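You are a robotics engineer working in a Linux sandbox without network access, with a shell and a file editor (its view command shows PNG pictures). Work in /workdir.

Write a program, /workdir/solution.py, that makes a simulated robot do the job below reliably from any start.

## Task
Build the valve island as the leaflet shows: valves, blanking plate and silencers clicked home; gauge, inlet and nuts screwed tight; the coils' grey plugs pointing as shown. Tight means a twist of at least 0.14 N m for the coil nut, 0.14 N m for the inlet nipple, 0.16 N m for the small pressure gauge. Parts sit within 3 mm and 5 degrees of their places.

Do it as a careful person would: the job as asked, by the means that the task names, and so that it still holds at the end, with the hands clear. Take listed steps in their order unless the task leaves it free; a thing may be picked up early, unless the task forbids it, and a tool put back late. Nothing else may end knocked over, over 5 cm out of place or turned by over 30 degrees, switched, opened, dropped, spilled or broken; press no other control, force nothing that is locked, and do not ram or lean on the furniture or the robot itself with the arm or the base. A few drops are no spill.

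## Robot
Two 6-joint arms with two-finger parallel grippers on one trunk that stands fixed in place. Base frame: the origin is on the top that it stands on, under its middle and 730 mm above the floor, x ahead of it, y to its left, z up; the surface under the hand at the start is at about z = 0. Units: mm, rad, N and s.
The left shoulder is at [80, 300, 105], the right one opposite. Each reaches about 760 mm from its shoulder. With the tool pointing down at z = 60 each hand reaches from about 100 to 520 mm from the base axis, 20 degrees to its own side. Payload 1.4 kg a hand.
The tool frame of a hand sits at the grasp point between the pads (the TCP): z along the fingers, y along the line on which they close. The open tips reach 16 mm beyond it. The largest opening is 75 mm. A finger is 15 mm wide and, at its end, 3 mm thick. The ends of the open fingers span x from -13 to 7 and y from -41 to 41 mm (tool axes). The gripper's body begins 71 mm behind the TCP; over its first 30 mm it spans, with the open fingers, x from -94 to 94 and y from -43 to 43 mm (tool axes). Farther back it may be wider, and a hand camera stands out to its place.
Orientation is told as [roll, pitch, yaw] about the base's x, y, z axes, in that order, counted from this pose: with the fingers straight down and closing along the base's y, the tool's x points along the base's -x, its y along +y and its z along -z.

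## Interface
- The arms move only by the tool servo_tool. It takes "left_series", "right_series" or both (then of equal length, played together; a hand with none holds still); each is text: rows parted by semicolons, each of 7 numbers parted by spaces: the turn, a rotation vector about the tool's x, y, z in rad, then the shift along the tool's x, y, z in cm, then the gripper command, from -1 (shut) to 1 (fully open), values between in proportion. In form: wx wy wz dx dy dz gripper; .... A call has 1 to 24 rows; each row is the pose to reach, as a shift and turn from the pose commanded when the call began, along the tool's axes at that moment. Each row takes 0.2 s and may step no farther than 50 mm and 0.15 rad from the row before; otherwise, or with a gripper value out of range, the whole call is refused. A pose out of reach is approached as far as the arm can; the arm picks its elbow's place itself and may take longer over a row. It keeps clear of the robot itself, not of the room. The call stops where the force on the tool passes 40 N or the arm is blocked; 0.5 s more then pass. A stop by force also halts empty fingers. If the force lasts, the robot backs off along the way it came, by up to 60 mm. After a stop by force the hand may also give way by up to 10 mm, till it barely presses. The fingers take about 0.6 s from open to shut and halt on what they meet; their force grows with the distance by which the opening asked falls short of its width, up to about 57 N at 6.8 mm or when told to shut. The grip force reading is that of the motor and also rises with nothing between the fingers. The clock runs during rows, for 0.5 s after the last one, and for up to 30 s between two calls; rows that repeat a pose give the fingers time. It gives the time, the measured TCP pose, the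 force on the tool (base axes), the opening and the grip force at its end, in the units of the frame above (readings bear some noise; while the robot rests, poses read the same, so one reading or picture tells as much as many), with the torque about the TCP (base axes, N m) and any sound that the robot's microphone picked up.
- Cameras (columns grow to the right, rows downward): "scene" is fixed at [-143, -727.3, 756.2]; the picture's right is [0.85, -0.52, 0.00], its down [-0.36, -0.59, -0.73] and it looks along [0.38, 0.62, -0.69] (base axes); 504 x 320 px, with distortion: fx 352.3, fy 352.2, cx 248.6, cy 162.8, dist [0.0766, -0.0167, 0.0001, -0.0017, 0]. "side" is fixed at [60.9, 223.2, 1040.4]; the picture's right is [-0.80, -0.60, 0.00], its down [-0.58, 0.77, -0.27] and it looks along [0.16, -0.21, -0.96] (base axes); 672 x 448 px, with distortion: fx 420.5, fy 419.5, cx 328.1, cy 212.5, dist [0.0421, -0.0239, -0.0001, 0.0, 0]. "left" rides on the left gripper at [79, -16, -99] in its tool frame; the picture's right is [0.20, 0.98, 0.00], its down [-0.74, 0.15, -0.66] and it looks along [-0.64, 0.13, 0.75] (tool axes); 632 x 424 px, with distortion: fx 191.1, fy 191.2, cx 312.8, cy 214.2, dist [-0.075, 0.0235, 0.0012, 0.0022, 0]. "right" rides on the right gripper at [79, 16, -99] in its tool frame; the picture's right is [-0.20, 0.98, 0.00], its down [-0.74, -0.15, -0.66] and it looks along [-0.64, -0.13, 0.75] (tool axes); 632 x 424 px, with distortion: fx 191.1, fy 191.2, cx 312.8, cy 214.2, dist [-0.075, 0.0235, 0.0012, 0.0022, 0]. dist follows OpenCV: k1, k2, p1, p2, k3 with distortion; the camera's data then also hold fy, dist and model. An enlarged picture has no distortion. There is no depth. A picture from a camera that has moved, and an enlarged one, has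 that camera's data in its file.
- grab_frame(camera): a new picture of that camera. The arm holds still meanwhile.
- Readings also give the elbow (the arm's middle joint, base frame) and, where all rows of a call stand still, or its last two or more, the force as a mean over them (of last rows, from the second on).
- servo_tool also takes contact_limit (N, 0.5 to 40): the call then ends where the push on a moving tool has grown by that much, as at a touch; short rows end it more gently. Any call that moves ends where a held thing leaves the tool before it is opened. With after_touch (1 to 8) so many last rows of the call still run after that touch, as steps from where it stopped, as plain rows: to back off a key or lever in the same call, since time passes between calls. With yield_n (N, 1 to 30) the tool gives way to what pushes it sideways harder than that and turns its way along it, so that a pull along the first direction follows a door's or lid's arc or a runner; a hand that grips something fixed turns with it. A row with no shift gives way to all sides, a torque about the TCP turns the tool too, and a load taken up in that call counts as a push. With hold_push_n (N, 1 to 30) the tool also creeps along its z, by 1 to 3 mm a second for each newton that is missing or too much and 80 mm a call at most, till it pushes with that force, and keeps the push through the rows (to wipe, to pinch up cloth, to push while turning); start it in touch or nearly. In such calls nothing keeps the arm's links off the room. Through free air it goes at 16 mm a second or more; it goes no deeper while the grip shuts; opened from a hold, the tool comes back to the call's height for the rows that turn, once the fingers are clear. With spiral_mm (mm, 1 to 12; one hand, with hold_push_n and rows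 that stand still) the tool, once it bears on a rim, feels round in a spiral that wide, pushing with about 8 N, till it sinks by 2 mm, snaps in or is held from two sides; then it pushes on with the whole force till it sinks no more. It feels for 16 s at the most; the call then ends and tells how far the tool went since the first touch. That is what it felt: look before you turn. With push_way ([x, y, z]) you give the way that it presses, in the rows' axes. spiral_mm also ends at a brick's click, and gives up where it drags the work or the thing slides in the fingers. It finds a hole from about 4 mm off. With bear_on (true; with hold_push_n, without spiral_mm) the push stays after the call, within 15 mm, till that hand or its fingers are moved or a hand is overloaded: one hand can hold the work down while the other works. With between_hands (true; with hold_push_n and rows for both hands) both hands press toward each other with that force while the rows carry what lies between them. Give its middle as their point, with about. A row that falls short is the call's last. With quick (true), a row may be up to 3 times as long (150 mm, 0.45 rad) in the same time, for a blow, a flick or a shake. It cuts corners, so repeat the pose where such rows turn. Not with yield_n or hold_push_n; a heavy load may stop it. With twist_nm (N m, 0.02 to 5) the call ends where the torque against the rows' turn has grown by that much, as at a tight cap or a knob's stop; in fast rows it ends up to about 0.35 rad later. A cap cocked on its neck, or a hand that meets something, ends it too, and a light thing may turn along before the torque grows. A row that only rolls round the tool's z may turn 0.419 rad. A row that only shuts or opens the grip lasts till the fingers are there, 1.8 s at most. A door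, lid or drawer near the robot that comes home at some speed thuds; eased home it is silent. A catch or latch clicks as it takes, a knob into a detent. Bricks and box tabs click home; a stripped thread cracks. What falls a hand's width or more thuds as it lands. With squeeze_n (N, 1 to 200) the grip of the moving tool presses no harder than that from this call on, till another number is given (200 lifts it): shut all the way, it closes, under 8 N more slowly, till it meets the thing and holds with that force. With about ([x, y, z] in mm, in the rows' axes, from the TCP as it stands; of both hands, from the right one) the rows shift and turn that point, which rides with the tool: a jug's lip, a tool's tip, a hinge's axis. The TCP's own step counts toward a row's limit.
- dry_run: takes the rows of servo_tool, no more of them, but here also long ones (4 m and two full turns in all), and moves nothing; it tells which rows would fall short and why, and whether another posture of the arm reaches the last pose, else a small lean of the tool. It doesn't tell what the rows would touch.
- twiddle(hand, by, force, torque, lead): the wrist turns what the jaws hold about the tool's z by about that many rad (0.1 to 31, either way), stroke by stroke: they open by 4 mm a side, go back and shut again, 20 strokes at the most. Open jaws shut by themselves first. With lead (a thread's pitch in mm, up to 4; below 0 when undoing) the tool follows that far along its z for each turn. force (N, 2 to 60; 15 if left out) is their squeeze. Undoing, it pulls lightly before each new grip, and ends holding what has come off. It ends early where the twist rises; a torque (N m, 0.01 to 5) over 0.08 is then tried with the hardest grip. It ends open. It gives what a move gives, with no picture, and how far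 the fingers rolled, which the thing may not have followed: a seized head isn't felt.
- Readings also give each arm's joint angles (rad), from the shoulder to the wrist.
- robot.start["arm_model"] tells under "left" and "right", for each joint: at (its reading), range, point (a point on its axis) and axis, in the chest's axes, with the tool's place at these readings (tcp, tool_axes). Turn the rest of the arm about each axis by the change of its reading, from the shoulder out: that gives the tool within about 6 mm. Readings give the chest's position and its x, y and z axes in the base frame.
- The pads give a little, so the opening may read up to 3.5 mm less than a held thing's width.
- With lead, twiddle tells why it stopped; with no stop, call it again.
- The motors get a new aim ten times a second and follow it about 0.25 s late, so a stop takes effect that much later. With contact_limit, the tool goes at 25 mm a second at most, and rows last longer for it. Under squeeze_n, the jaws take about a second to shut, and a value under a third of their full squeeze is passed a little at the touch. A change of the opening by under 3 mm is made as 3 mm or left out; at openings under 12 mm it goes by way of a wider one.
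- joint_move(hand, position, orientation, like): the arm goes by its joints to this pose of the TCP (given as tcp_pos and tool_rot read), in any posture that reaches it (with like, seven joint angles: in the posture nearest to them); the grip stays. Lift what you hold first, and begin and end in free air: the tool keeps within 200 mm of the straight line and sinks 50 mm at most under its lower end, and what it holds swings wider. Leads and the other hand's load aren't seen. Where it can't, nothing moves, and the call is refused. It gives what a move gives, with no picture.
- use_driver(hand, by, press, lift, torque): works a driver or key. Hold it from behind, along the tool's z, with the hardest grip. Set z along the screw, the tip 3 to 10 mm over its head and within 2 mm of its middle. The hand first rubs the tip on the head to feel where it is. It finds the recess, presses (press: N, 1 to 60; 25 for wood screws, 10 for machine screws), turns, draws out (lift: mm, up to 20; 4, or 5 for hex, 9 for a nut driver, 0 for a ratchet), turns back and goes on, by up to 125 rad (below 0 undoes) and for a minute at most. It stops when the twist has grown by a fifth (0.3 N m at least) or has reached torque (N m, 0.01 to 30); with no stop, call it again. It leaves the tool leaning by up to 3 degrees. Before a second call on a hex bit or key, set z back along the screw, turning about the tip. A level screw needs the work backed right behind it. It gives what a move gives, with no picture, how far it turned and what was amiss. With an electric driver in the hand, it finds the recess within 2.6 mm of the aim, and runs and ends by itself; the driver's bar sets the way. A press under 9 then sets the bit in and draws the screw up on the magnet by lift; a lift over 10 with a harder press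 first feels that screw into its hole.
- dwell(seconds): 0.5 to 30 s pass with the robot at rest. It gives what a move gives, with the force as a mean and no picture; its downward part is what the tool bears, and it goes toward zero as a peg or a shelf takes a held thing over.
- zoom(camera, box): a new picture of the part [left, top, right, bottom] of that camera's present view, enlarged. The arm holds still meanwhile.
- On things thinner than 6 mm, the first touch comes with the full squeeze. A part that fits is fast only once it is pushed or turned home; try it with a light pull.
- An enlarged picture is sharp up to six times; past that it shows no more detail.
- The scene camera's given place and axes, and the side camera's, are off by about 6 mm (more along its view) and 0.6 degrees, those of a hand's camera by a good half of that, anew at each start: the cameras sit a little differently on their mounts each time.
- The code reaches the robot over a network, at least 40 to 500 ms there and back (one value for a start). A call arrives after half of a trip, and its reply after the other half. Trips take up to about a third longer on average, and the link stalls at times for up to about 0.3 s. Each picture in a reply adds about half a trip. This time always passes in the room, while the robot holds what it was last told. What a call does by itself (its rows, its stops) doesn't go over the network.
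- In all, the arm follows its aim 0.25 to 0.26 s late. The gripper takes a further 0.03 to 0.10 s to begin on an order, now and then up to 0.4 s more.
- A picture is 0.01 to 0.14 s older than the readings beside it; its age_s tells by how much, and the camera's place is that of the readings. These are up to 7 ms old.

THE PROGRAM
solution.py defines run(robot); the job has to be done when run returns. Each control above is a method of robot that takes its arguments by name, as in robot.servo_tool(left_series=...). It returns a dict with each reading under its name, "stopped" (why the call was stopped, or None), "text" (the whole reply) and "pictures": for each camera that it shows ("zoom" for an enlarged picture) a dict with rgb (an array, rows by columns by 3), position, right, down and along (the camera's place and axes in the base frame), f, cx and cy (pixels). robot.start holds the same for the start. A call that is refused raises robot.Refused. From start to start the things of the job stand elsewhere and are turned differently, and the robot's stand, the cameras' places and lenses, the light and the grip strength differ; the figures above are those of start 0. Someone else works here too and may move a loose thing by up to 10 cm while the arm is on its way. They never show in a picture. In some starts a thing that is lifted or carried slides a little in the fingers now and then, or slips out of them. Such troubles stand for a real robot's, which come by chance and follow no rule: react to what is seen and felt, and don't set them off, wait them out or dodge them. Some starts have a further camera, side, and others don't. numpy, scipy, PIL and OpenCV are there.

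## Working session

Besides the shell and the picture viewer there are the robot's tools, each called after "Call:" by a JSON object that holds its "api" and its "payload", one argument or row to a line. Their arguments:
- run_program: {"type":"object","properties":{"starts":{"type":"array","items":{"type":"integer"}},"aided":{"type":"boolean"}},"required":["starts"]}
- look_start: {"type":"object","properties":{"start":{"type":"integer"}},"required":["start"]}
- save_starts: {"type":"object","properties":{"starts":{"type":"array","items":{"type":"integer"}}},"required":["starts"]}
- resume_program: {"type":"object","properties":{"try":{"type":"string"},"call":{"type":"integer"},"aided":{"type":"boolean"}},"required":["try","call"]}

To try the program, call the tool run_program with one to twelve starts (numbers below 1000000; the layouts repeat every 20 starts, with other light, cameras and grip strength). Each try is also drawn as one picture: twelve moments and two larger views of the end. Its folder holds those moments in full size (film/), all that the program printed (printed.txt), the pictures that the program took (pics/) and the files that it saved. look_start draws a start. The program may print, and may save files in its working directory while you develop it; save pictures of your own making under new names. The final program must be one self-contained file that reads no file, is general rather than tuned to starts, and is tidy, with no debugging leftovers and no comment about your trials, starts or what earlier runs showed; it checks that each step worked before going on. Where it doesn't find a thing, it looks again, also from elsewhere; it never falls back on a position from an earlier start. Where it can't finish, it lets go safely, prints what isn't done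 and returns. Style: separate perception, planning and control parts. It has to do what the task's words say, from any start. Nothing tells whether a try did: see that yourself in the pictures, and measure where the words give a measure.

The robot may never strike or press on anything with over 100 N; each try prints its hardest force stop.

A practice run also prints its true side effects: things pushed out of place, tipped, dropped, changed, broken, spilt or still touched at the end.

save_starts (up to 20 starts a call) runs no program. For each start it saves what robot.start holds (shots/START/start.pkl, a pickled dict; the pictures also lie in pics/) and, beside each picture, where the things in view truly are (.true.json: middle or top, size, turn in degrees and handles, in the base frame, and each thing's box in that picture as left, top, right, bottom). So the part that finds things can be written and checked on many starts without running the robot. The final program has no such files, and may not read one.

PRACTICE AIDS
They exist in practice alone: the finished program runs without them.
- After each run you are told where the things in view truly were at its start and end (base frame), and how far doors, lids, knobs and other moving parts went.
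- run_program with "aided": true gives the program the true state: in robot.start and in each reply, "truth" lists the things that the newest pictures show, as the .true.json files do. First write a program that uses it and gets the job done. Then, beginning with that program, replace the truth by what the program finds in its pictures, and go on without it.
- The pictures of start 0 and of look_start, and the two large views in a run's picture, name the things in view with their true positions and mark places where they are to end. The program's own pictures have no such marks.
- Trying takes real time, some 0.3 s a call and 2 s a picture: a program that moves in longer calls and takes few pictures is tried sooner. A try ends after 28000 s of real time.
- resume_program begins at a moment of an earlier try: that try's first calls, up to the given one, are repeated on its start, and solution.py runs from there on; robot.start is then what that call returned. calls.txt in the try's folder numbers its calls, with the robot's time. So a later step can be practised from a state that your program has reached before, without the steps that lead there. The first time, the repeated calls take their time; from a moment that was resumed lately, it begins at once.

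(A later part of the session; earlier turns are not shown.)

```bash
cd /workdir && cat src/67_fitting.py src/70_job.py src/57_berth.py
```

```text
# ======================================================================================
# Control: fitting a held part to its seat
# ======================================================================================

RUN_UP = 18.0                                            # the stroke begins this far over the mouth
RUN_IN = np.array([10, 10, 10, 12, 12, 12]) * 1e-3       # and this much farther back in each joint
MOUTH = 1.3                                              # a part this far below its first touch is in
ROLL, PITCH, SCREW_PLAY = 2.6, 1.0, 4.0
SNUG, PAD_FRICTION = 0.22, 0.4                           # N m at which a thread is down
TIGHTER = 2.4                                            # covers the joints' friction in the reading


def squeeze_for(torque, width):
    return float(1000 * torque / (PAD_FRICTION * width))


class Fitter:
    """Takes one held part home."""

    def __init__(self, handler, move):
        self.handler, self.cell, self.scene = handler, handler.cell, handler.scene
        self.move, self.arm, self.part, self.seat = move, move.arm, move.part, move.seat
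        self.way, self.aside = inverse(self.frame) @ move.goal, np.zeros(2)
        self.relief, self.width = None, move.width
        self.fast = False                 # it has snapped in, got tight, or gone down

    @property
    def frame(self):
        return self.scene.manifold.place @ self.seat.centred

    @property
    def standing(self):
        """The part's pose in its seat's frame, with look-alike turns taken out."""
        return inverse(self.frame) @ self.arm.tool @ inverse(self.move.grasp) @ inverse(self.way)

    def tool_for(self, height, aside=(0, 0)):
        return self.frame @ shift(*aside, height) @ self.way @ self.move.grasp

    def sight(self):
        """Measures part and manifold in one picture; returns the part's shift from its seat."""
        picture = self.arm.shoot(carry(self.frame, [0, 0, 8 + self.standing[2, 3] / 2]), 50)
        self.handler.see_held(self.move, picture)
        self.sight_manifold(picture)
        return self.standing[:3, 3]

    def sight_manifold(self, picture):
        fit = self.scene.fit_island(picture)
        if fit.share < 0.5:
            raise Lost(self.scene.manifold)
        self.scene.move_manifold(fit.place)

    def stroke(self, aside):
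        """Comes down onto the seat with every joint under way, so that the stroke repeats."""
        arm, travel = self.arm, self.seat.travel
        heights = np.r_[np.linspace(travel + RUN_UP, travel + 1.5, 12), travel - np.arange(1, 9)]
        path = arm.joints_for(np.array([self.tool_for(height, aside) for height in heights]))
        reached = joint_margin(path) > 0
        if not reached[9:].all():
            raise Setback("the seat is out of reach")
        path[:9][~reached[:9]] = path[reached.argmax()]
        path += np.sign(path[0] - path[11]) * RUN_IN * np.clip(1 - np.arange(len(path)) / 11, 0, 1)[:, None]
        if self.standing[2, 3] < travel + 5:
            arm.rise(0.6 * RUN_UP)
        arm.glide(arm.tool_at(path[0]))
        arm.trace(arm.tool_at(path[1:]), 4.0)

    def enter(self):
        """Strokes, each corrected by where the last one landed, till the part is in the mouth."""
        self.sight()
        for _ in range(8):
            before = self.scene.manifold.place.copy()
            self.stroke(self.aside)
            if not self.move.holds:
                return
            *off, height = self.sight()
            if height < self.seat.travel - MOUTH and norm(off) < 2.0:
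                return
            self.scene.move_manifold(before)
            self.aside -= 0.9 * np.array(off)
        raise Setback(f"the {self.part.kind.name} doesn't enter")

    def push(self, force):
        arm = self.arm
        goal = arm.joints_for(self.tool_for(self.standing[2, 3] - 1))
        lead = arm.lead_for(goal, -force * self.frame[:3, 2], point=carry(self.frame, [0, 0, 20]))
        arm.swing(goal + lead, pace=6.0, hold=2)

    def click_in(self):
        self.arm.heard = ""
        for force in (8, 15, 21, 26, 31, 34):
            self.push(force)
            if "click" in self.arm.heard or "snap" in self.arm.heard:
                return True
            self.sight()
        return False

    def slide_on(self):
        for _ in range(6):
            self.arm.glide(self.tool_for(max(self.standing[2, 3] - 16, -3), self.aside), 5.0)
            if self.sight()[2] < 3.2:
                return True
        return False

    def roll_range(self, tool):
        """How far back and on the open hand can roll about the part's axis from this pose."""
        rolls = np.arange(-ROLL, ROLL + 0.01, 0.1)
        joints, middle = self.arm.joints_for(tool @ turn(Z, rolls)), len(rolls) // 2
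        fine = joint_margin(joints) > 0.03
        ends, rest = room_for(self.arm, joints[fine], opening_for(self.width, SCREW_PLAY), self.relief)
        fine[fine] = (ends > 1) & (rest > 3)
        fine &= np.abs(joints[:, 5] - joints[middle, 5] - rolls) < 2
        return -0.1 * fine[:middle][::-1].cumprod().sum(), 0.1 * fine[middle + 1:].cumprod().sum()

    def regrip(self, height, width, torque, room):
        """Opens, rolls back for a stroke of `room` rad, and shuts so as to slip at the torque."""
        arm = self.arm
        self.width = width
        arm.relax()
        arm.set_opening(opening_for(width, SCREW_PLAY))
        tool = self.frame @ on_table(0, 0, yaw_of(inverse(self.frame) @ arm.tool @ TOOL_DOWN), height) @ TOOL_DOWN
        back, on = self.roll_range(tool)
        back = min(max(back, on - room), 0)
        arm.trace(tool @ turn(Z, np.linspace(0, back, 30)[1:]), 20.0)
        arm.set_opening(0, squeeze_n=squeeze_for(torque, width))
        if not self.move.holds:
            raise Lost(self.part)
        return tool @ turn(Z, back)

    def twist(self, tool, angle):
        """Turns about the seat's axis while pressing lightly; returns the tool's new pose."""
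        arm = self.arm
        tools = self.frame @ turn(Z, -np.linspace(0, angle, 30)[1:]) @ inverse(self.frame) @ tool
        arm.trace(tools, 20.0, np.array([arm.lead_for(joints, -2 * Z) for joints in arm.joints_for(tools)]), hold=2)
        return tools[-1]

    def run_down(self):
        """Long strokes with a grip that slips once the part is down."""
        height, turned = self.standing[2, 3], 0.0
        tool, lowest = self.tool_for(height), (inverse(self.frame) @ self.tool_for(0))[2, 3]
        self.arm.set_opening(0, squeeze_n=squeeze_for(SNUG, self.move.width))
        for _ in range(60):
            angle = self.roll_range(tool)[1]
            if angle > 0.15:
                self.twist(tool, angle)
                turned += angle
            if self.arm.moment[2] > 0.6 * SNUG or turned > 2 * np.pi * (height + 2) / PITCH:
                break
            tool = self.regrip(lowest + max(height - PITCH * turned / (2 * np.pi), 0), self.move.width, SNUG, ROLL)

    def tighten(self):
        """Short turns with a firm grip, till the twist is well over what counts as tight."""
        wanted = TIGHTER * self.seat.torque
        for _ in range(8):
            tool = self.regrip(*self.seat.wrench, 1.5 * wanted, 1.6)
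            for _ in range(int(min(self.roll_range(tool)[1], 1.6) / 0.15)):
                tool = self.twist(tool, 0.15)
                if self.arm.moment[2] > wanted:
                    return True
        return False

    def screw_in(self):
        self.relief = self.cell.relief(self.arm)
        self.run_down()
        return self.tighten()

    def make_fast(self):
        """Takes the part from the mouth of its seat home, and lets go."""
        part, action = self.part, {"screw": self.screw_in, "click": self.click_in, "slide": self.slide_on}
        try:
            self.fast |= self.move.holds and action[self.seat.way]()
        except Setback as setback:
            print(f"{part.kind.name}: {setback}")
        part.place, part.state, part.seat = self.frame @ self.way, "fitted", self.seat
        self.handler.release(self.arm, opening_for(self.width, SEAT_PLAY))
        self.width = self.move.width

    def pictures(self):
        yield self.arm.shoot(self.part.centre, 50)
        yield from self.cell.views_of(self.arm, self.part.centre, 150, 50)

    def inspect(self):
        """The part's pose in its seat's frame, as the first picture that shows it there tells."""
        for picture in self.pictures():
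            try:
                self.sight_manifold(picture)
            except Lost:
                self.cell.find_manifold_again(self.arm)
                continue
            fit = self.scene.fit_seated(self.part, picture)
            if fit.share > 0.55 and fit.colour > -0.25:
                return inverse(self.frame) @ self.part.shape.nearest(fit.place, self.frame @ self.way)
        raise Lost(self.part)

    def is_home(self, place):
        turned = self.seat.way == "slide" and abs(yaw_of(place)) > 0.05
        return self.fast and place[2, 3] < 2.5 and not turned

    def fit(self):
        """Fits the part, and takes hold of it again while it isn't seen to be home."""
        self.handler.hover(self.move, self.move.goal, self.seat.travel + 12)
        self.enter()
        self.make_fast()
        for _ in range(3):
            if self.is_home(self.inspect()):
                return
            self.handler.hover(self.move, self.part.place)
            place = self.inspect()
            if self.is_home(place):
                return
            self.handler.close_on(self.move, self.frame @ place)
            if not self.fast and place[2, 3] > self.seat.travel - MOUTH:
                self.enter()
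            self.make_fast()
        if not (self.fast and self.inspect()[2, 3] < 4):
            raise Stuck(f"the {self.part.kind.name} doesn't go home")
# ======================================================================================
# The job
# ======================================================================================

class Job:
    def __init__(self, cell):
        self.cell, self.scene, self.handler = cell, cell.scene, Handler(cell)

    def perform(self, move):
        """Carries one move out; after a setback, brings what is known up to date. Tells if it went well."""
        try:
            self.handler.pick(move)
            if move.seat:
                Fitter(self.handler, move).fit()
            else:
                self.handler.set_down(move)
            return True
        except Setback as setback:
            self.recover(move, setback)
            return False
        finally:
            self.scene.move_manifold(levelled(self.scene.manifold.place))

    def recover(self, move, setback):
        for _ in range(4):
            print(f"{move.part.kind.name}: {setback}")
            try:
                return self.handler.recover(move, setback)
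            except Setback as further:
                setback = further
        if move.part.state == "held":
            raise Stuck(f"the {move.part.kind.name} can't be put back")

    def berth_manifold(self):
        """Slides the manifold to where both arms work well on it, and clears its way for that."""
        unmovable, slides = set(), 0
        for tries in range(12):
            slide = slides < 3 and plan_slide(self.scene, self.cell.reliefs, unmovable)
            if not slide:
                return
            if slide.blockers:
                move = plan_removal(self.scene, slide.blockers[0], self.cell.reliefs, tries / 4, slide.swept)
                if move:
                    self.perform(move)
                else:
                    unmovable.add(slide.blockers[0])
            else:
                slides += 1
                with suppress(Setback):
                    self.handler.slide_manifold(slide)

    def fill(self, seat):
        """Moves a part until it is home in the seat."""
        scene, setbacks = self.scene, 0
        for _ in range(20):
            if not scene.loose(seat.kind):
                self.cell.search()
            move = scene.loose(seat.kind) and plan_move(scene, seat, self.cell.reliefs, 0.1 + setbacks)
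            if move:
                setbacks += not self.perform(move)
            else:
                setbacks += 3
                self.cell.search([part.centre for part in scene.loose(seat.kind)])
                self.berth_manifold()
            if seat not in scene.empty_seats():
                return
            if setbacks > 12:
                break
        raise Stuck(f"the {seat.kind.name} can't be fitted")

    def build(self):
        self.cell.explore()
        for _ in range(2):
            if self.scene.missing():
                self.cell.search()
        self.berth_manifold()
        for seat in self.scene.empty_seats():
            self.fill(seat)

    def stand_clear(self):
        for arm in self.cell.arms:
            if arm.opening == 0:
                with suppress(Setback):
                    self.handler.let_go(arm)
        for arm in self.cell.arms:
            with suppress(Setback):
                self.cell.park(arm)


def run(robot):
    job = Job(Cell(robot))
    try:
        job.build()
        print("The valve island is built.")
    except (Setback, Stuck, robot.Refused) as trouble:
        left = ", ".join(seat.kind.name for seat in job.scene.empty_seats())
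        print(f"Not done: {trouble}. Still to be fitted: {left or 'nothing else'}.")
    finally:
        job.stand_clear()
# ======================================================================================
# Planning: where the manifold should stand, and how to slide it there
# ======================================================================================

SLIDING_GRASPS = (shift(0, 0, TOP + 2) @ turn(Y, np.pi + np.array([0, 0.2, -0.2, 0.4, -0.4]))[:, None]
                  @ turn(Z, [0, np.pi])).reshape(-1, 4, 4)
MANIFOLD_WIDTH, FLANGE = 67.0, MANIFOLD.corners.max(0)[:2]


@dataclass
class Slide:
    arm: object
    grasp: np.ndarray
    path: np.ndarray                  # the manifold's poses
    blockers: list                    # loose parts that have to go first

    @property
    def swept(self):
        return carry(self.path[::3], [[x, 0, 0] for x in (-110, -40, 40, 110)]).reshape(-1, 3)


def berth_costs(places, scene, arms):
    """By how many mm the seats still to be filled lie out of easy reach, at these poses."""
    costs = np.zeros(len(places))
    for kind, far in ((NUT_KIND, 360), (COIL_KIND, 400), (NIPPLE_KIND, 410), (GAUGE_KIND, 410)):
        seats = [seat.at for seat in scene.empty_seats() if seat.kind is kind]
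        if seats:
            parts = np.mean([part.centre for part in scene.loose(kind)] or [np.zeros(3)], 0)
            seats = carry(places, seats)[..., :2]
            out = norm(seats - min(arms, key=lambda arm: norm(arm.foot - parts)).foot[:2])
            costs += ((out - far).clip(0) + (230 - out).clip(0) + (135 - norm(seats)).clip(0)).max(1)
    return costs


def can_finish(scene, place, reliefs):
    """Whether each empty seat can be reached with a grasp that the table allows, at this pose."""
    island = [(MANIFOLD, place)]
    for seat in SEATS:
        if seat in scene.empty_seats():
            planner = Planner(scene, seat.kind, reliefs([scene.manifold, *scene.parts], island))
            planner.add_seat(seat, place)
            if not np.isfinite([costs[holds_of(seat.kind)[0]] for costs in planner.costs.values()]).any():
                return False
        island.append((seat.kind.shape, place @ seat.centred))
    return True


def in_the_way(part, path):
    gaps = (np.abs(carry(inverse(path) @ part.place, part.shape.outline)[..., :2]) - FLANGE).max(2).min(1)
    return gaps[1:].min() < min(gaps[0] - 0.5, 5) or gaps[-1] < 12


def plan_slide(scene, reliefs, unmovable):
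    """The slide that gains most for its trouble, if any."""
    start, arms = levelled(scene.manifold.place), list(reliefs())
    x, y, yaw = *start[:2, 3], yaw_of(start)
    changes = grid_of(np.arange(200, 321, 15) - x, np.arange(-110, 61, 15) - y, np.arange(-1.6, 1.61, 0.16))
    changes = changes.reshape(-1, 3)
    now = berth_costs(start[None], scene, arms)[0] + 200 * (not can_finish(scene, start, reliefs))
    gains = now - berth_costs(on_table(*(changes + [x, y, yaw]).T), scene, arms) - norm(changes * [1, 1, 100]) / 12
    rim, share = MANIFOLD.points[MANIFOLD.points[:, 2] < 1], np.linspace(0, 1, 16)[:, None]
    ground, options = Relief(scene.obstacles([scene.manifold, *scene.parts])), []
    for index, early in product(np.flatnonzero(gains > 8), (1, 2.5, 0.4)):
        path = on_table(*([x, y, yaw] + changes[index] * share ** [1, 1, early]).T)
        rims = carry(path, rim)
        if max(ground.height(rims[first:], layer).max() for first, layer in ((1, 0), (3, 3), (-1, 5))) < 0.5:
            blockers = [part for part in scene.having("loose") if in_the_way(part, path)]
            gain = gains[index] - 15 * len(blockers) - abs(early - 1)
            if gain > 8 and not set(blockers) & unmovable:
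                options.append((gain, path, blockers))
    for _, path, blockers in sorted(options, key=lambda option: -option[0])[:60]:
        tools = (path[::3, None] @ SLIDING_GRASPS).reshape(-1, 4, 4)
        strains = {arm: strain(arm, tools, np.full(len(tools), MANIFOLD_WIDTH), relief).reshape(6, -1).max(0)
                   + np.pi - tilt_of(SLIDING_GRASPS) for arm, relief in reliefs([scene.manifold, *blockers]).items()}
        arm = min(strains, key=lambda arm: strains[arm].min())
        if np.isfinite(strains[arm].min()) and can_finish(scene, path[-1], reliefs):
            return Slide(arm, SLIDING_GRASPS[strains[arm].argmin()], path, blockers)
    return None
```

```bash
cd /workdir && cat src/45_scene.py src/50_space.py src/25_models.py
```

```text
# ======================================================================================
# Perception: what is known of the scene
# ======================================================================================

def prior_in(frame, shift_spread, turn_spread):
    """Spreads told in another frame (its pose in the thing's), as information on the thing's pose."""
    back = frame[:3, :3].T
    rates = np.block([[back, back @ np.cross(np.eye(3), frame[:3, 3]).T], [np.zeros((3, 3)), back]])
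    return rates.T @ information(shift_spread, turn_spread) @ rates


def levelled_part(kind, place):
    """The pose with the nearest way of resting taken exactly, if it is close to one."""
    ups = carry(turn(Z, circle_steps(min(kind.shape.folds, 360))), [*kind.ups, -Z]).reshape(-1, 3) @ place[:3, :3].T
    up, centre = ups[ups[:, 2].argmax()], pose(position=carry(place, kind.shape.centre))
    return centre @ aligning(up, Z) @ inverse(centre) @ place if up[2] > np.cos(0.08) else place


def squared(kind, place):
    """Turns a round part about its own axis so that its x points as far up as it can."""
    lies = kind.shape.folds > 24 and np.hypot(*place[2, :2]) > 0.1
    return place @ turn(Z, np.arctan2(place[2, 1], place[2, 0]) * lies)


@lru_cache(2)
def island_with(seats):
    return joined([(MANIFOLD, np.eye(4)), *[(seat.kind.shape, seat.centred) for seat in seats]])


def fit_held(part, tool, picture, others):
    """Fits a part between the fingers, where it can only slide or pivot along the pads."""
    prior = prior_in(inverse(part.place) @ tool, [3, 0.5, 3], [0.015, 0.08, 0.015])
    picture.expect(others)

    def fit(start, widths):
        found = fit_edges(part.shape, start, [picture], widths, prior, expected=part.place)
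        return judge(part.shape, found, [picture])

    best = fit(part.place, (2, 1.2, 0.6, 0.35, 0.25))
    if best.share < 0.65:
        steps = RANDOM.normal(size=(300, 6)) * [4, 0.3, 4, 0.01, 0.2, 0.01]
        starts = tool @ as_pose(steps) @ inverse(tool) @ part.place
        starts, _ = climb(part.shape, starts, [picture], [(10, 2, 0.5), (4, 30, 0.5)], np.repeat([1.5, 0.03], 3))
        best = max(best, *[fit(start, (2, 1.2, 0.6, 0.35, 0.25)) for start in starts], key=lambda fit: fit.score)
    return best


class Scene:
    def __init__(self, arms):
        self.feet = [Thing(FOOT_PLATE, shift(*arm.base)) for arm in arms]
        self.barriers = [Thing(POLE, np.eye(4))]
        self.boards, self.leaflet, self.table, self.manifold = [], None, None, None
        self.parts, self.clutter = [], np.zeros((0, 3))
        self.unexplored = [Thing(block(100, 800, -800, 800, 80), np.eye(4))]

    @property
    def furniture(self):
        return [*self.feet, *self.boards, *[thing for thing in [self.leaflet] if thing]]

    def having(self, state):
        return [part for part in self.parts if part.state == state]

    def loose(self, kind):
        return [part for part in self.having("loose") if part.kind is kind]

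    def empty_seats(self):
        return [seat for seat in SEATS if all(part.seat is not seat for part in self.having("fitted"))]

    @property
    def island(self):
        """The manifold's shape with all that is fitted to it."""
        return island_with(tuple(part.seat for part in self.having("fitted")))

    def things(self, without=()):
        """All that stands on the table."""
        things = [*self.furniture, self.manifold, *self.having("loose"), *self.having("fitted")]
        return [thing for thing in things if thing and thing not in without]

    def around(self, point, reach, without=()):
        return [thing for thing in self.things(without)
                if norm(thing.centre - point) < thing.shape.radius + reach]

    def obstacles(self, without=()):
        walls = [Thing(wall, self.table.place) for wall in WALLS]
        return [*self.things(without), *self.barriers, *walls, *self.unexplored]

    def missing(self):
        return NEEDED - Counter(part.kind for part in self.parts)

    def move_manifold(self, place):
        for part in self.having("fitted"):
            part.place = place @ inverse(self.manifold.place) @ part.place
        self.manifold.place = place

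    def fit_island(self, picture):
        """Fits the manifold, with all that is on it, near its known pose."""
        others = [*self.having("held"), *[part for part in self.having("loose") if norm(part.centre - self.manifold.centre) < 200]]
        prior = information([10, 10, 4], [0.01, 0.01, 0.04])
        fits = [fit_edges(self.island, self.manifold.place, [picture], widths, prior, others)
                for widths in ((1.5, 0.8, 0.5, 0.3), (5, 3, 1.5, 0.8, 0.5, 0.3))]
        return max(fits, key=lambda fit: fit.share)

    def fit_seated(self, part, picture):
        """Fits a part on the axis of its seat, anywhere between its first touch and home."""
        near, home = self.around(part.centre, 80, [part]), self.manifold.place @ part.seat.centred
        picture.expect(near)
        starts = [home @ shift(0, 0, height) @ twin for height in np.arange(0, part.seat.travel + 1, 3.5)
                  for twin in (np.eye(4), turn(Z, np.pi / 6))[:1 + (part.shape.folds == 6)]]
        prior = information([0.3, 0.3, 4], [0.005, 0.005, 0.2])
        fits = [fit_edges(part.shape, start, [picture], (2, 1.2, 0.7, 0.4), prior, near) for start in starts]
        return max((judge(part.shape, fit, [picture]) for fit in fits), key=lambda fit: fit.score)

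    def ground(self):
        """What loose parts may lie on."""
        return Relief([*self.furniture, self.manifold, *self.having("fitted")])

    def lay(self, part, place):
        """Notes that a part lies loose at about this pose."""
        place = squared(part.kind, levelled_part(part.kind, place))
        gap = support_gap(part.shape, place, self.ground())
        part.place, part.state, part.seat = moved(place, -gap * (-8 < gap < 3.5) * Z), "loose", None

    def refit(self, part, pictures, twins=False):
        """Fits a part that rests near its known pose."""
        near = self.around(part.centre, 80, [part])
        for picture in pictures:
            picture.expect(near)
        starts = [fit_edges(part.shape, moved(part.place, 3 * way), pictures, (2.5, 1.3),
                            information(4, 0.015), near).place for way in (0 * X, X, -X, Y, -Y)]
        starts = np.array([part.place, *starts])
        fit = fit_part(part.kind, starts[part.shape.unlike(starts, 0.7, 6)], pictures, near, (1.5, 0.8, 0.4), twins)
        if fit.share < 0.8:
            spread = np.repeat([3.0, 0.1], 3)
            starts, _ = climb(part.shape, part.place[None], pictures, [(6, 200, 1), (3, 40, 0.5)], spread)
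            other = fit_part(part.kind, starts, pictures, near, (2.5, 1.5, 0.8, 0.4), twins)
            fit = max(fit, other, key=lambda fit: fit.score)
        return fit

    def update(self, pictures):
        """Checks the loose parts that these pictures show, and searches them for missing ones."""
        for part in self.having("loose"):
            near = self.around(part.centre, 60, [part])
            views = best_views(pictures, part.centre, 0.7 * part.shape.radius, 3, near)
            if len(views) >= 2:
                fit = self.refit(part, views)
                part.place = fit.place
                if not certain(fit):
                    self.parts.remove(part)
        known = self.things()
        for picture in pictures:
            picture.expect(known)
        ground = self.ground()
        far, middle, _ = self.table.place[:3, 3]
        colours = ColourMap(pictures, ground, (60, middle - TABLE_WIDTH / 2), (far, middle + TABLE_WIDTH / 2))
        self.parts += find_parts(self.missing(), pictures, colours, ground, known)
        for part in self.having("loose"):
            self.lay(part, part.place)
        if self.unexplored:
            cells = colours.clutter()
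            self.clutter = cells[Relief(self.things()).height(cells, 5) <= cells[:, 2] + 1]
# ======================================================================================
# Planning: free space, paths and viewpoints
# ======================================================================================

class Relief:
    """The heights of what stands on the table, for asking how clear of it points are."""

    CELL, CORNER, SIZE = 1.5, np.array([-150.0, -780.0]), (620, 1040)
    RADII = (0, 1.5, 3, 4.5, 7.5, 12, 21, 45)

    def __init__(self, things):
        heights = np.zeros(self.SIZE, np.float32)
        for shape, place in things:
            for solid in shape.solids:
                self.raise_to(heights, solid, place)
        self.layers = [heights]
        for inner, outer in zip(self.RADII, self.RADII[1:]):
            width = 2 * round((outer - inner) / self.CELL) + 1
            brush = cv2.getStructuringElement(cv2.MORPH_ELLIPSE, (width, width))
            self.layers.append(cv2.dilate(self.layers[-1], brush))
        self.layers = np.array(self.layers).reshape(len(self.RADII), -1)

    def cells(self, points):
        return np.rint((points[..., :2] - self.CORNER) / self.CELL).astype(np.int32).clip(
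            0, np.array(self.SIZE) - 1)

    def raise_to(self, heights, solid, place):
        cells = self.cells(carry(place, solid.corners))
        (x0, y0), (x1, y1) = cells.min(0), cells.max(0) + 1
        grid = np.moveaxis(np.mgrid[x0:x1, y0:y1], 0, -1) * self.CELL + self.CORNER
        top, bottom = np.full(grid.shape[:2], np.inf), np.full(grid.shape[:2], -np.inf)
        for *normal, offset in solid.planes @ inverse(place):
            level = (0.5 * np.hypot(*normal[:2]) - offset - grid @ normal[:2]) / (normal[2] or 1e-9)
            top, bottom = (np.minimum(top, level), bottom) if normal[2] >= 0 else (top, np.maximum(bottom, level))
        patch = heights[x0:x1, y0:y1]
        patch[:] = np.where(top >= bottom, np.maximum(patch, top), patch)

    def height(self, points, layer=0):
        cells = self.cells(points)
        return self.layers[layer][cells[..., 0] * self.SIZE[1] + cells[..., 1]]

    def clearance(self, points):
        """The least clearance within each set of points, up to 21 mm; below 0 when inside."""
        cells = self.cells(points)
        index = cells[..., 0] * self.SIZE[1] + cells[..., 1]
        over = [(points[..., 2] - layer[index]).min(-1) for layer in self.layers[:-1]]
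        sideways = [np.maximum(gap, radius) for gap, radius in zip(over[1:], self.RADII)]
        return np.min([over[0], *sideways], 0).clip(None, self.RADII[-2])


@cache
def hand_points(gap, side):
    """Points on the fingers' ends, on the rest of the hand, and the hand's corners."""
    shape = hand_shape(gap, side)
    ends = np.r_[Shape(finger_solids(gap), spacing=4.0).points, shape.corners]
    rest = np.r_[shape.points, shape.corners, shape.surface(120)[0]]
    return ends[ends[:, 2] > -14], rest[rest[:, 2] <= -14], shape.corners


def distance_to_rod(points, start, end):
    span, points = (end - start)[..., None, :], points - start[..., None, :]
    share = ((points * span).sum(-1) / (span * span).sum(-1)).clip(0, 1)
    return norm(points - share[..., None] * span).min(-1)


def limbs_clear(arm, joints, gap, relief):
    """Whether the limbs keep off the room, and the hand off its own arm."""
    frames = link_frames(arm.foot, joints)
    shoulder, elbow, wrist, knuckle = (frame[..., :3, 3] for frame in frames[:4])
    limbs = np.stack([knuckle, knuckle - 60 * frames[3][..., :3, 0], wrist, elbow,
                      (wrist + elbow) / 2, (shoulder + elbow) / 2], -2)
    hand = carry(frames[-1], hand_points(int(np.ceil(gap)), arm.side)[2])
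    return (((limbs[..., 2] - relief.height(limbs, -1)).min(-1) > 50)
            & (distance_to_rod(hand, shoulder, elbow) > 60)
            & (distance_to_rod(hand, arm.foot, arm.foot + SHOULDER * Z) > 80))


def room_for(arm, joints, gap, relief, load=None):
    """The clearance of the fingers' ends, and of the rest of the hand with the load's points."""
    ends, rest, _ = hand_points(int(np.ceil(gap)), arm.side)
    tools = arm.tool_at(joints)
    rest = relief.clearance(carry(tools, rest if load is None else np.r_[rest, load]))
    return (relief.clearance(carry(tools, ends)),
            np.where(limbs_clear(arm, joints, gap, relief), rest, np.minimum(rest, -10)))


def folded(heading):
    """A posture with the hand high and near the arm's foot."""
    return np.array([heading, -0.3, 1.6, 1.45, 0.0, 0.0])


def hover_over(arm, tool, relief, least, room, load=None):
    """Joints for a clear pose over the tool's; it leans outward where the arm needs that."""
    across = unit(np.cross(tool[:3, 3] - arm.foot, Z))
    rises, leans = grid_of(least + np.array([0, 10, 20, 35, 50, 70]), [0, 0.08, 0.16, 0.25, 0.4]).reshape(-1, 2).T
    joints = arm.joints_for(pose(position=tool[:3, 3] + rises[:, None] * Z) @ turn(across, leans) @ pose(tool[:3, :3]))
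    joints = joints[joint_margin(joints) > 0.02]
    if len(joints):
        return joints[np.minimum(np.minimum(*room_for(arm, joints, arm.opening, relief, load)), room).argmax()]


def tour(postures, start):
    """The postures' indices in an order that keeps the ways short."""
    left, order = list(range(len(postures))), []
    while left:
        order.append(left.pop(norm(postures[left] - start).argmin()))
        start = postures[order[-1]]
    return order


def spread_out(points, count, first=0):
    """The indices of points that lie far from each other."""
    chosen, distances = [first], norm(points - points[first])
    while len(chosen) < min(count, len(points)):
        chosen.append(distances.argmax())
        distances = np.minimum(distances, norm(points - points[chosen[-1]]))
    return chosen


def plan_path(arm, goal, relief, load=None):
    """Joints from the arm's aim to the goal, by way of two higher postures where needed."""
    def detours(joints):
        raised, fold = np.array([0, -0.55, -0.15, 0, 0, 0]), (folded(joints[0]) - joints) * [1, 1, 1, 1, 1, 0]
        return joints + np.array([0 * raised, raised / 4, raised / 2, fold / 2, raised, fold])

    def room(path):
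        return np.minimum(*room_for(arm, path, arm.gap, relief, load))

    def by_way_of(vias):
        corners = [arm.aim, *np.clip(vias, JOINT_LOW + 0.03, JOINT_HIGH - 0.03), goal]
        path = np.concatenate([np.linspace(a, b, 2 + int(np.abs(b - a).max() / 0.04))
                               for a, b in zip(corners, corners[1:])])
        travelled = np.r_[0, np.cumsum(np.abs(np.diff(path, axis=0)) @ [400, 400, 400, 240, 170, 100])]
        needed = np.minimum.reduce([np.full(len(path), 20.0), at_start - 1 + travelled / 10,
                                    at_goal - 1 + (travelled[-1] - travelled) / 10])
        lack = (needed - room(path)).clip(0)
        return lack.max() + lack.mean(), vias, path

    at_start, at_goal = room(np.array([arm.aim, goal]))
    pairs = sorted(np.ndindex(6, 6), key=sum)
    best = (np.inf, None, None)
    for count in range(300):
        if count < len(pairs):
            vias = np.array([detours(arm.aim)[pairs[count][0]], detours(goal)[pairs[count][1]]])
        else:
            vias = best[1] + RANDOM.normal(size=(2, 6)) * RANDOM.random((2, 1)) * [0.3, 0.2, 0.3, 0.3, 0.3, 1.0]
        best = min(best, by_way_of(vias), key=lambda way: way[0])
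        if best[0] <= count / 30:
            return best[2]
    return None


def viewpoints(arm, target, distance, relief, slants=(0.3, 0.6, 0.9), load=None):
    """Clear postures whose camera sees the target past the fingers, and the lines of sight."""
    sights = np.array([turn(Z, bearing)[:3, :3] @ [np.sin(slant), 0, np.cos(slant)]
                       for slant in slants for bearing in circle_steps(12)])
    looking = np.array([aligning(Z, -sight) for sight in sights])
    looking[:, :3, 3] = target + distance * sights
    cameras = (looking[:, None, None] @ turn(Z, circle_steps(16))[:, None]
               @ turn(X, [-0.2, -0.55]))
    joints = arm.joints_for(cameras.reshape(-1, 4, 4) @ inverse(arm.mount))
    sights = np.repeat(sights, 32, 0)
    fine = joint_margin(joints) > 0.1
    joints, sights = joints[fine], sights[fine]
    fine = tilt_of(arm.tool_at(joints) @ TOOL_DOWN) < 1.15
    joints, sights = joints[fine], sights[fine]
    fine = np.minimum(*room_for(arm, joints, arm.gap, relief, load)) >= 20
    return joints[fine], sights[fine]
TOP, STUD_TOP = 32.0, 40.0
STATIONS = (-75.0, -33.0, 9.0, 51.0)
GAUGE_PORT, SILENCER_PORT, INLET_PORT = -122.0, 88.0, 124.0


def manifold_shape():
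    places = [(x, y) for x in STATIONS for y in (-15, 15)]
    studs = [lathe(BRASS, (7.95, TOP), (7.95, 38.6), (5.8, STUD_TOP), at=at, sides=16) for at in places]
    ports = [disc(STEEL, size, x, y, TOP) for size, x, y in
             [(11.2, GAUGE_PORT, 0), (14.5, INLET_PORT, 0),
              (6.8, SILENCER_PORT, -21), (6.8, SILENCER_PORT, 21)]]
    tag = Mark(rectangle(112.1, 136.1, -32, -14.1), shift(0, 0, TOP), BLUE)
    return Shape([prism(ALU, rectangle(-145.5, 145.5, -49.5, 49.5), 0.5, 6),
                  prism(ALU, rectangle(-141.55, 141.55, -33.55, 33.55), 6, TOP - 0.2), *studs],
                 [tag, *ports], 4)


MANIFOLD = manifold_shape()


def board_shape(*fixtures):
    label = Mark(rectangle(-126.5, -115.3, -40.5, 40.5), shift(0, 0, BOARD_TOP), WHITE)
    return Shape([prism(WOOD, rectangle(-129.7, 129.7, -124.7, 124.7), 0, BOARD_TOP), *fixtures],
                 [label], 4)


BOARD_TOP = 9.0
VALVE_BOARD = board_shape(*[lathe(BLACK, (7, BOARD_TOP), (7, 18.5), at=(55, y), sides=12)
                            for y in (-70, 0, 70)])
FITTINGS_BOARD = board_shape(prism(BLACK, rectangle(42.3, 68, -94.7, 94.7), BOARD_TOP, 24.6),
                             *[lathe(BLACK, (5.8, BOARD_TOP), (5.8, 16.5), at=(-55, y), sides=12)
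                               for y in (-20, 30, 80)])
LEAFLET = Shape([Solid([(x, y, z) for x, z in ((0, 1), (149, 259), (149, 1)) for y in (-210, 210)],
                       WHITE)], spacing=6)
TABLE_DEPTH, TABLE_WIDTH = 760.0, 1232.0
TABLE_TOP = Shape([prism(TABLE, rectangle(-TABLE_DEPTH, 0, -TABLE_WIDTH / 2, TABLE_WIDTH / 2), -1, 0)],
                  spacing=15)


def block(x0, x1, y0, y1, height):
    return Shape([prism(BLACK, rectangle(x0, x1, y0, y1), 0, height)], spacing=1000)


POLE = Shape([lathe(BLACK, (100, 0), (100, 900), sides=12)], spacing=1000)
FOOT_PLATE, PARKED_ARM = block(-80, 60, -105, 105, 12), block(-60, 300, -90, 90, 600)
WALLS = [block(-1100, 300, *sorted([side * (TABLE_WIDTH / 2 - 10), side * 1000]), 900) for side in (1, -1)]


def hexagon(across_flats):
    return ring(across_flats / np.cos(np.pi / 6), 6)


def valve_shape(colour):
    fittings = [lathe(STEEL, (9, 29.8), (9, 37), at=(0, y), sides=16) for y in (-8.9, -21.9)]
    label = Mark(rectangle(-8, 8, 13, 22), shift(0, -28.75, 0) @ turn(X, np.pi / 2), WHITE)
    return Shape([prism(colour, rectangle(-12.1, 12.1, -28.75, 28.75), 0.2, 29.8),
                  lathe(STEEL, (8.9, 29.8), (8.9, 58), at=(0, STEM), sides=16),
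                  lathe(STEEL, (7.3, 58), (7.3, 67), at=(0, STEM), sides=16), *fittings],
                 [label, *[disc(STEEL, 8.8, 0, y, 0.2, down=True) for y in (-15, 15)]])


STEM, VALVE_HEIGHT, COIL_HEIGHT = 14.1, 30.0, 28.0
COIL = Shape([prism(BLACK, rectangle(-11.5, 11.5, -13.45, 13.45), 0.55, 27.45),
              prism(GREY, rectangle(-8.65, 8.65, 13.45, 29.2), 6.55, 25.05),
              lathe(BRASS, (3.9, 25.05), (3.9, 26), at=(0, 22), sides=16)],
             [disc(STEEL, 10, 0, 0, 27.45), disc(STEEL, 10, 0, 0, 0.55, down=True)])
PLATE = Shape([prism(BLACK, rectangle(-12.1, 12.1, -28.7, 28.7), 0.35, 15.65)],
              [disc(STEEL, 8.8, 0, y, 0.35, down=True) for y in (-15, 15)], folds=2)
NUT = Shape([lathe(BRASS, (20.45, 0.2), (20.45, 11.8))],
            [disc(STEEL, 9.6, 0, 0, 11.8), disc(STEEL, 9.6, 0, 0, 0.2, down=True)], folds=1000)
SILENCER = Shape([lathe(BLACK, (5.7, 0.5), (5.7, 11.7), sides=16),
                  lathe(BLACK, (15.3, 11.7), (15.3, 17.5)),
                  lathe(WHITE, (14.85, 17.5), (14.85, 47.4), (10.95, 49.5))], folds=1000)
NIPPLE = Shape([lathe(BRASS, (12.9, 0.2), (12.9, 8.55)), prism(BRASS, hexagon(19.95), 8.55, 21.1),
                lathe(BRASS, (11.3, 21.1), (11.3, 31.9)), lathe(BRASS, (8.8, 31.9), (8.8, 34.8)),
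                lathe(BRASS, (11.3, 34.8), (11.3, 40.7), (8.6, 41.8))],
               [disc(STEEL, 7, 0, 0, 41.8)], folds=6)
GAUGE = Shape([lathe(BRASS, (9.1, 0.1), (9.1, 8.5), sides=16), prism(BRASS, hexagon(13.8), 8.5, 14.9),
               lathe(BLACK, (35.9, 14.9), (39.7, 17.1), (39.7, 34.1), (36.1, 35.15), sides=36)],
              [Mark(ring(35.9, 36), shift(0, 0, 35.15), WHITE)], folds=1000)


def finger_solids(gap):
    def level(side, back, front, inner, outer, z):
        return rectangle(back, front, *sorted(side * (gap / 2 + np.array([inner, outer])))), z
    levels = [(-7.7, 4, 0.2, 3.4, 16), (-24.8, 3.9, 0.35, 5.4, -4.7), (-66.8, 4.3, 3.4, 22.8, -48)]
    return [loft(BLACK, level(side, *levels[k]), level(side, *levels[k + 1]))
            for side in (-1, 1) for k in (0, 1)]


def finger_outline(gap):
    """The fingers as their camera sees them: by their outline alone."""
    shape = Shape(finger_solids(gap), spacing=1.0)
    shape.rounded[:] = True
    return shape


def hand_shape(gap, side):
    """Fingers, their roots, the rails, the motor, and the camera on its stalk."""
    def root(sign):
        span = sorted(sign * (gap / 2 + np.array([0, 24])))
        return prism(BLACK, rectangle(-95, 4, *span), -63, -46)
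    lens = np.array([80, -16 * side, -103])
    cube = [lens + 19 * np.array(way) for way in (*np.eye(3), *-np.eye(3))]
    cube += [lens + [0, y, 0] + 16 * way for y in (-12, 12) for way in (X, -X, Z, -Z)]
    stalk = [end + 5 * way for end in (lens, [-20, 0, -112]) for way in (Y, -Y, Z, -Z)]
    return Shape([*finger_solids(gap), root(-1), root(1),
                  prism(BLACK, rectangle(-94, 4, -43, 43), -82, -62),
                  lathe(BLACK, (60, -190), (60, -82), at=(-44, 0), sides=8),
                  Solid(cube, BLACK), Solid(stalk, BLACK)], spacing=9.0)


@lru_cache(20)
def hand_in_view(gap):
    return Shape(hand_shape(gap, 1).solids[:-2], spacing=1000)
```

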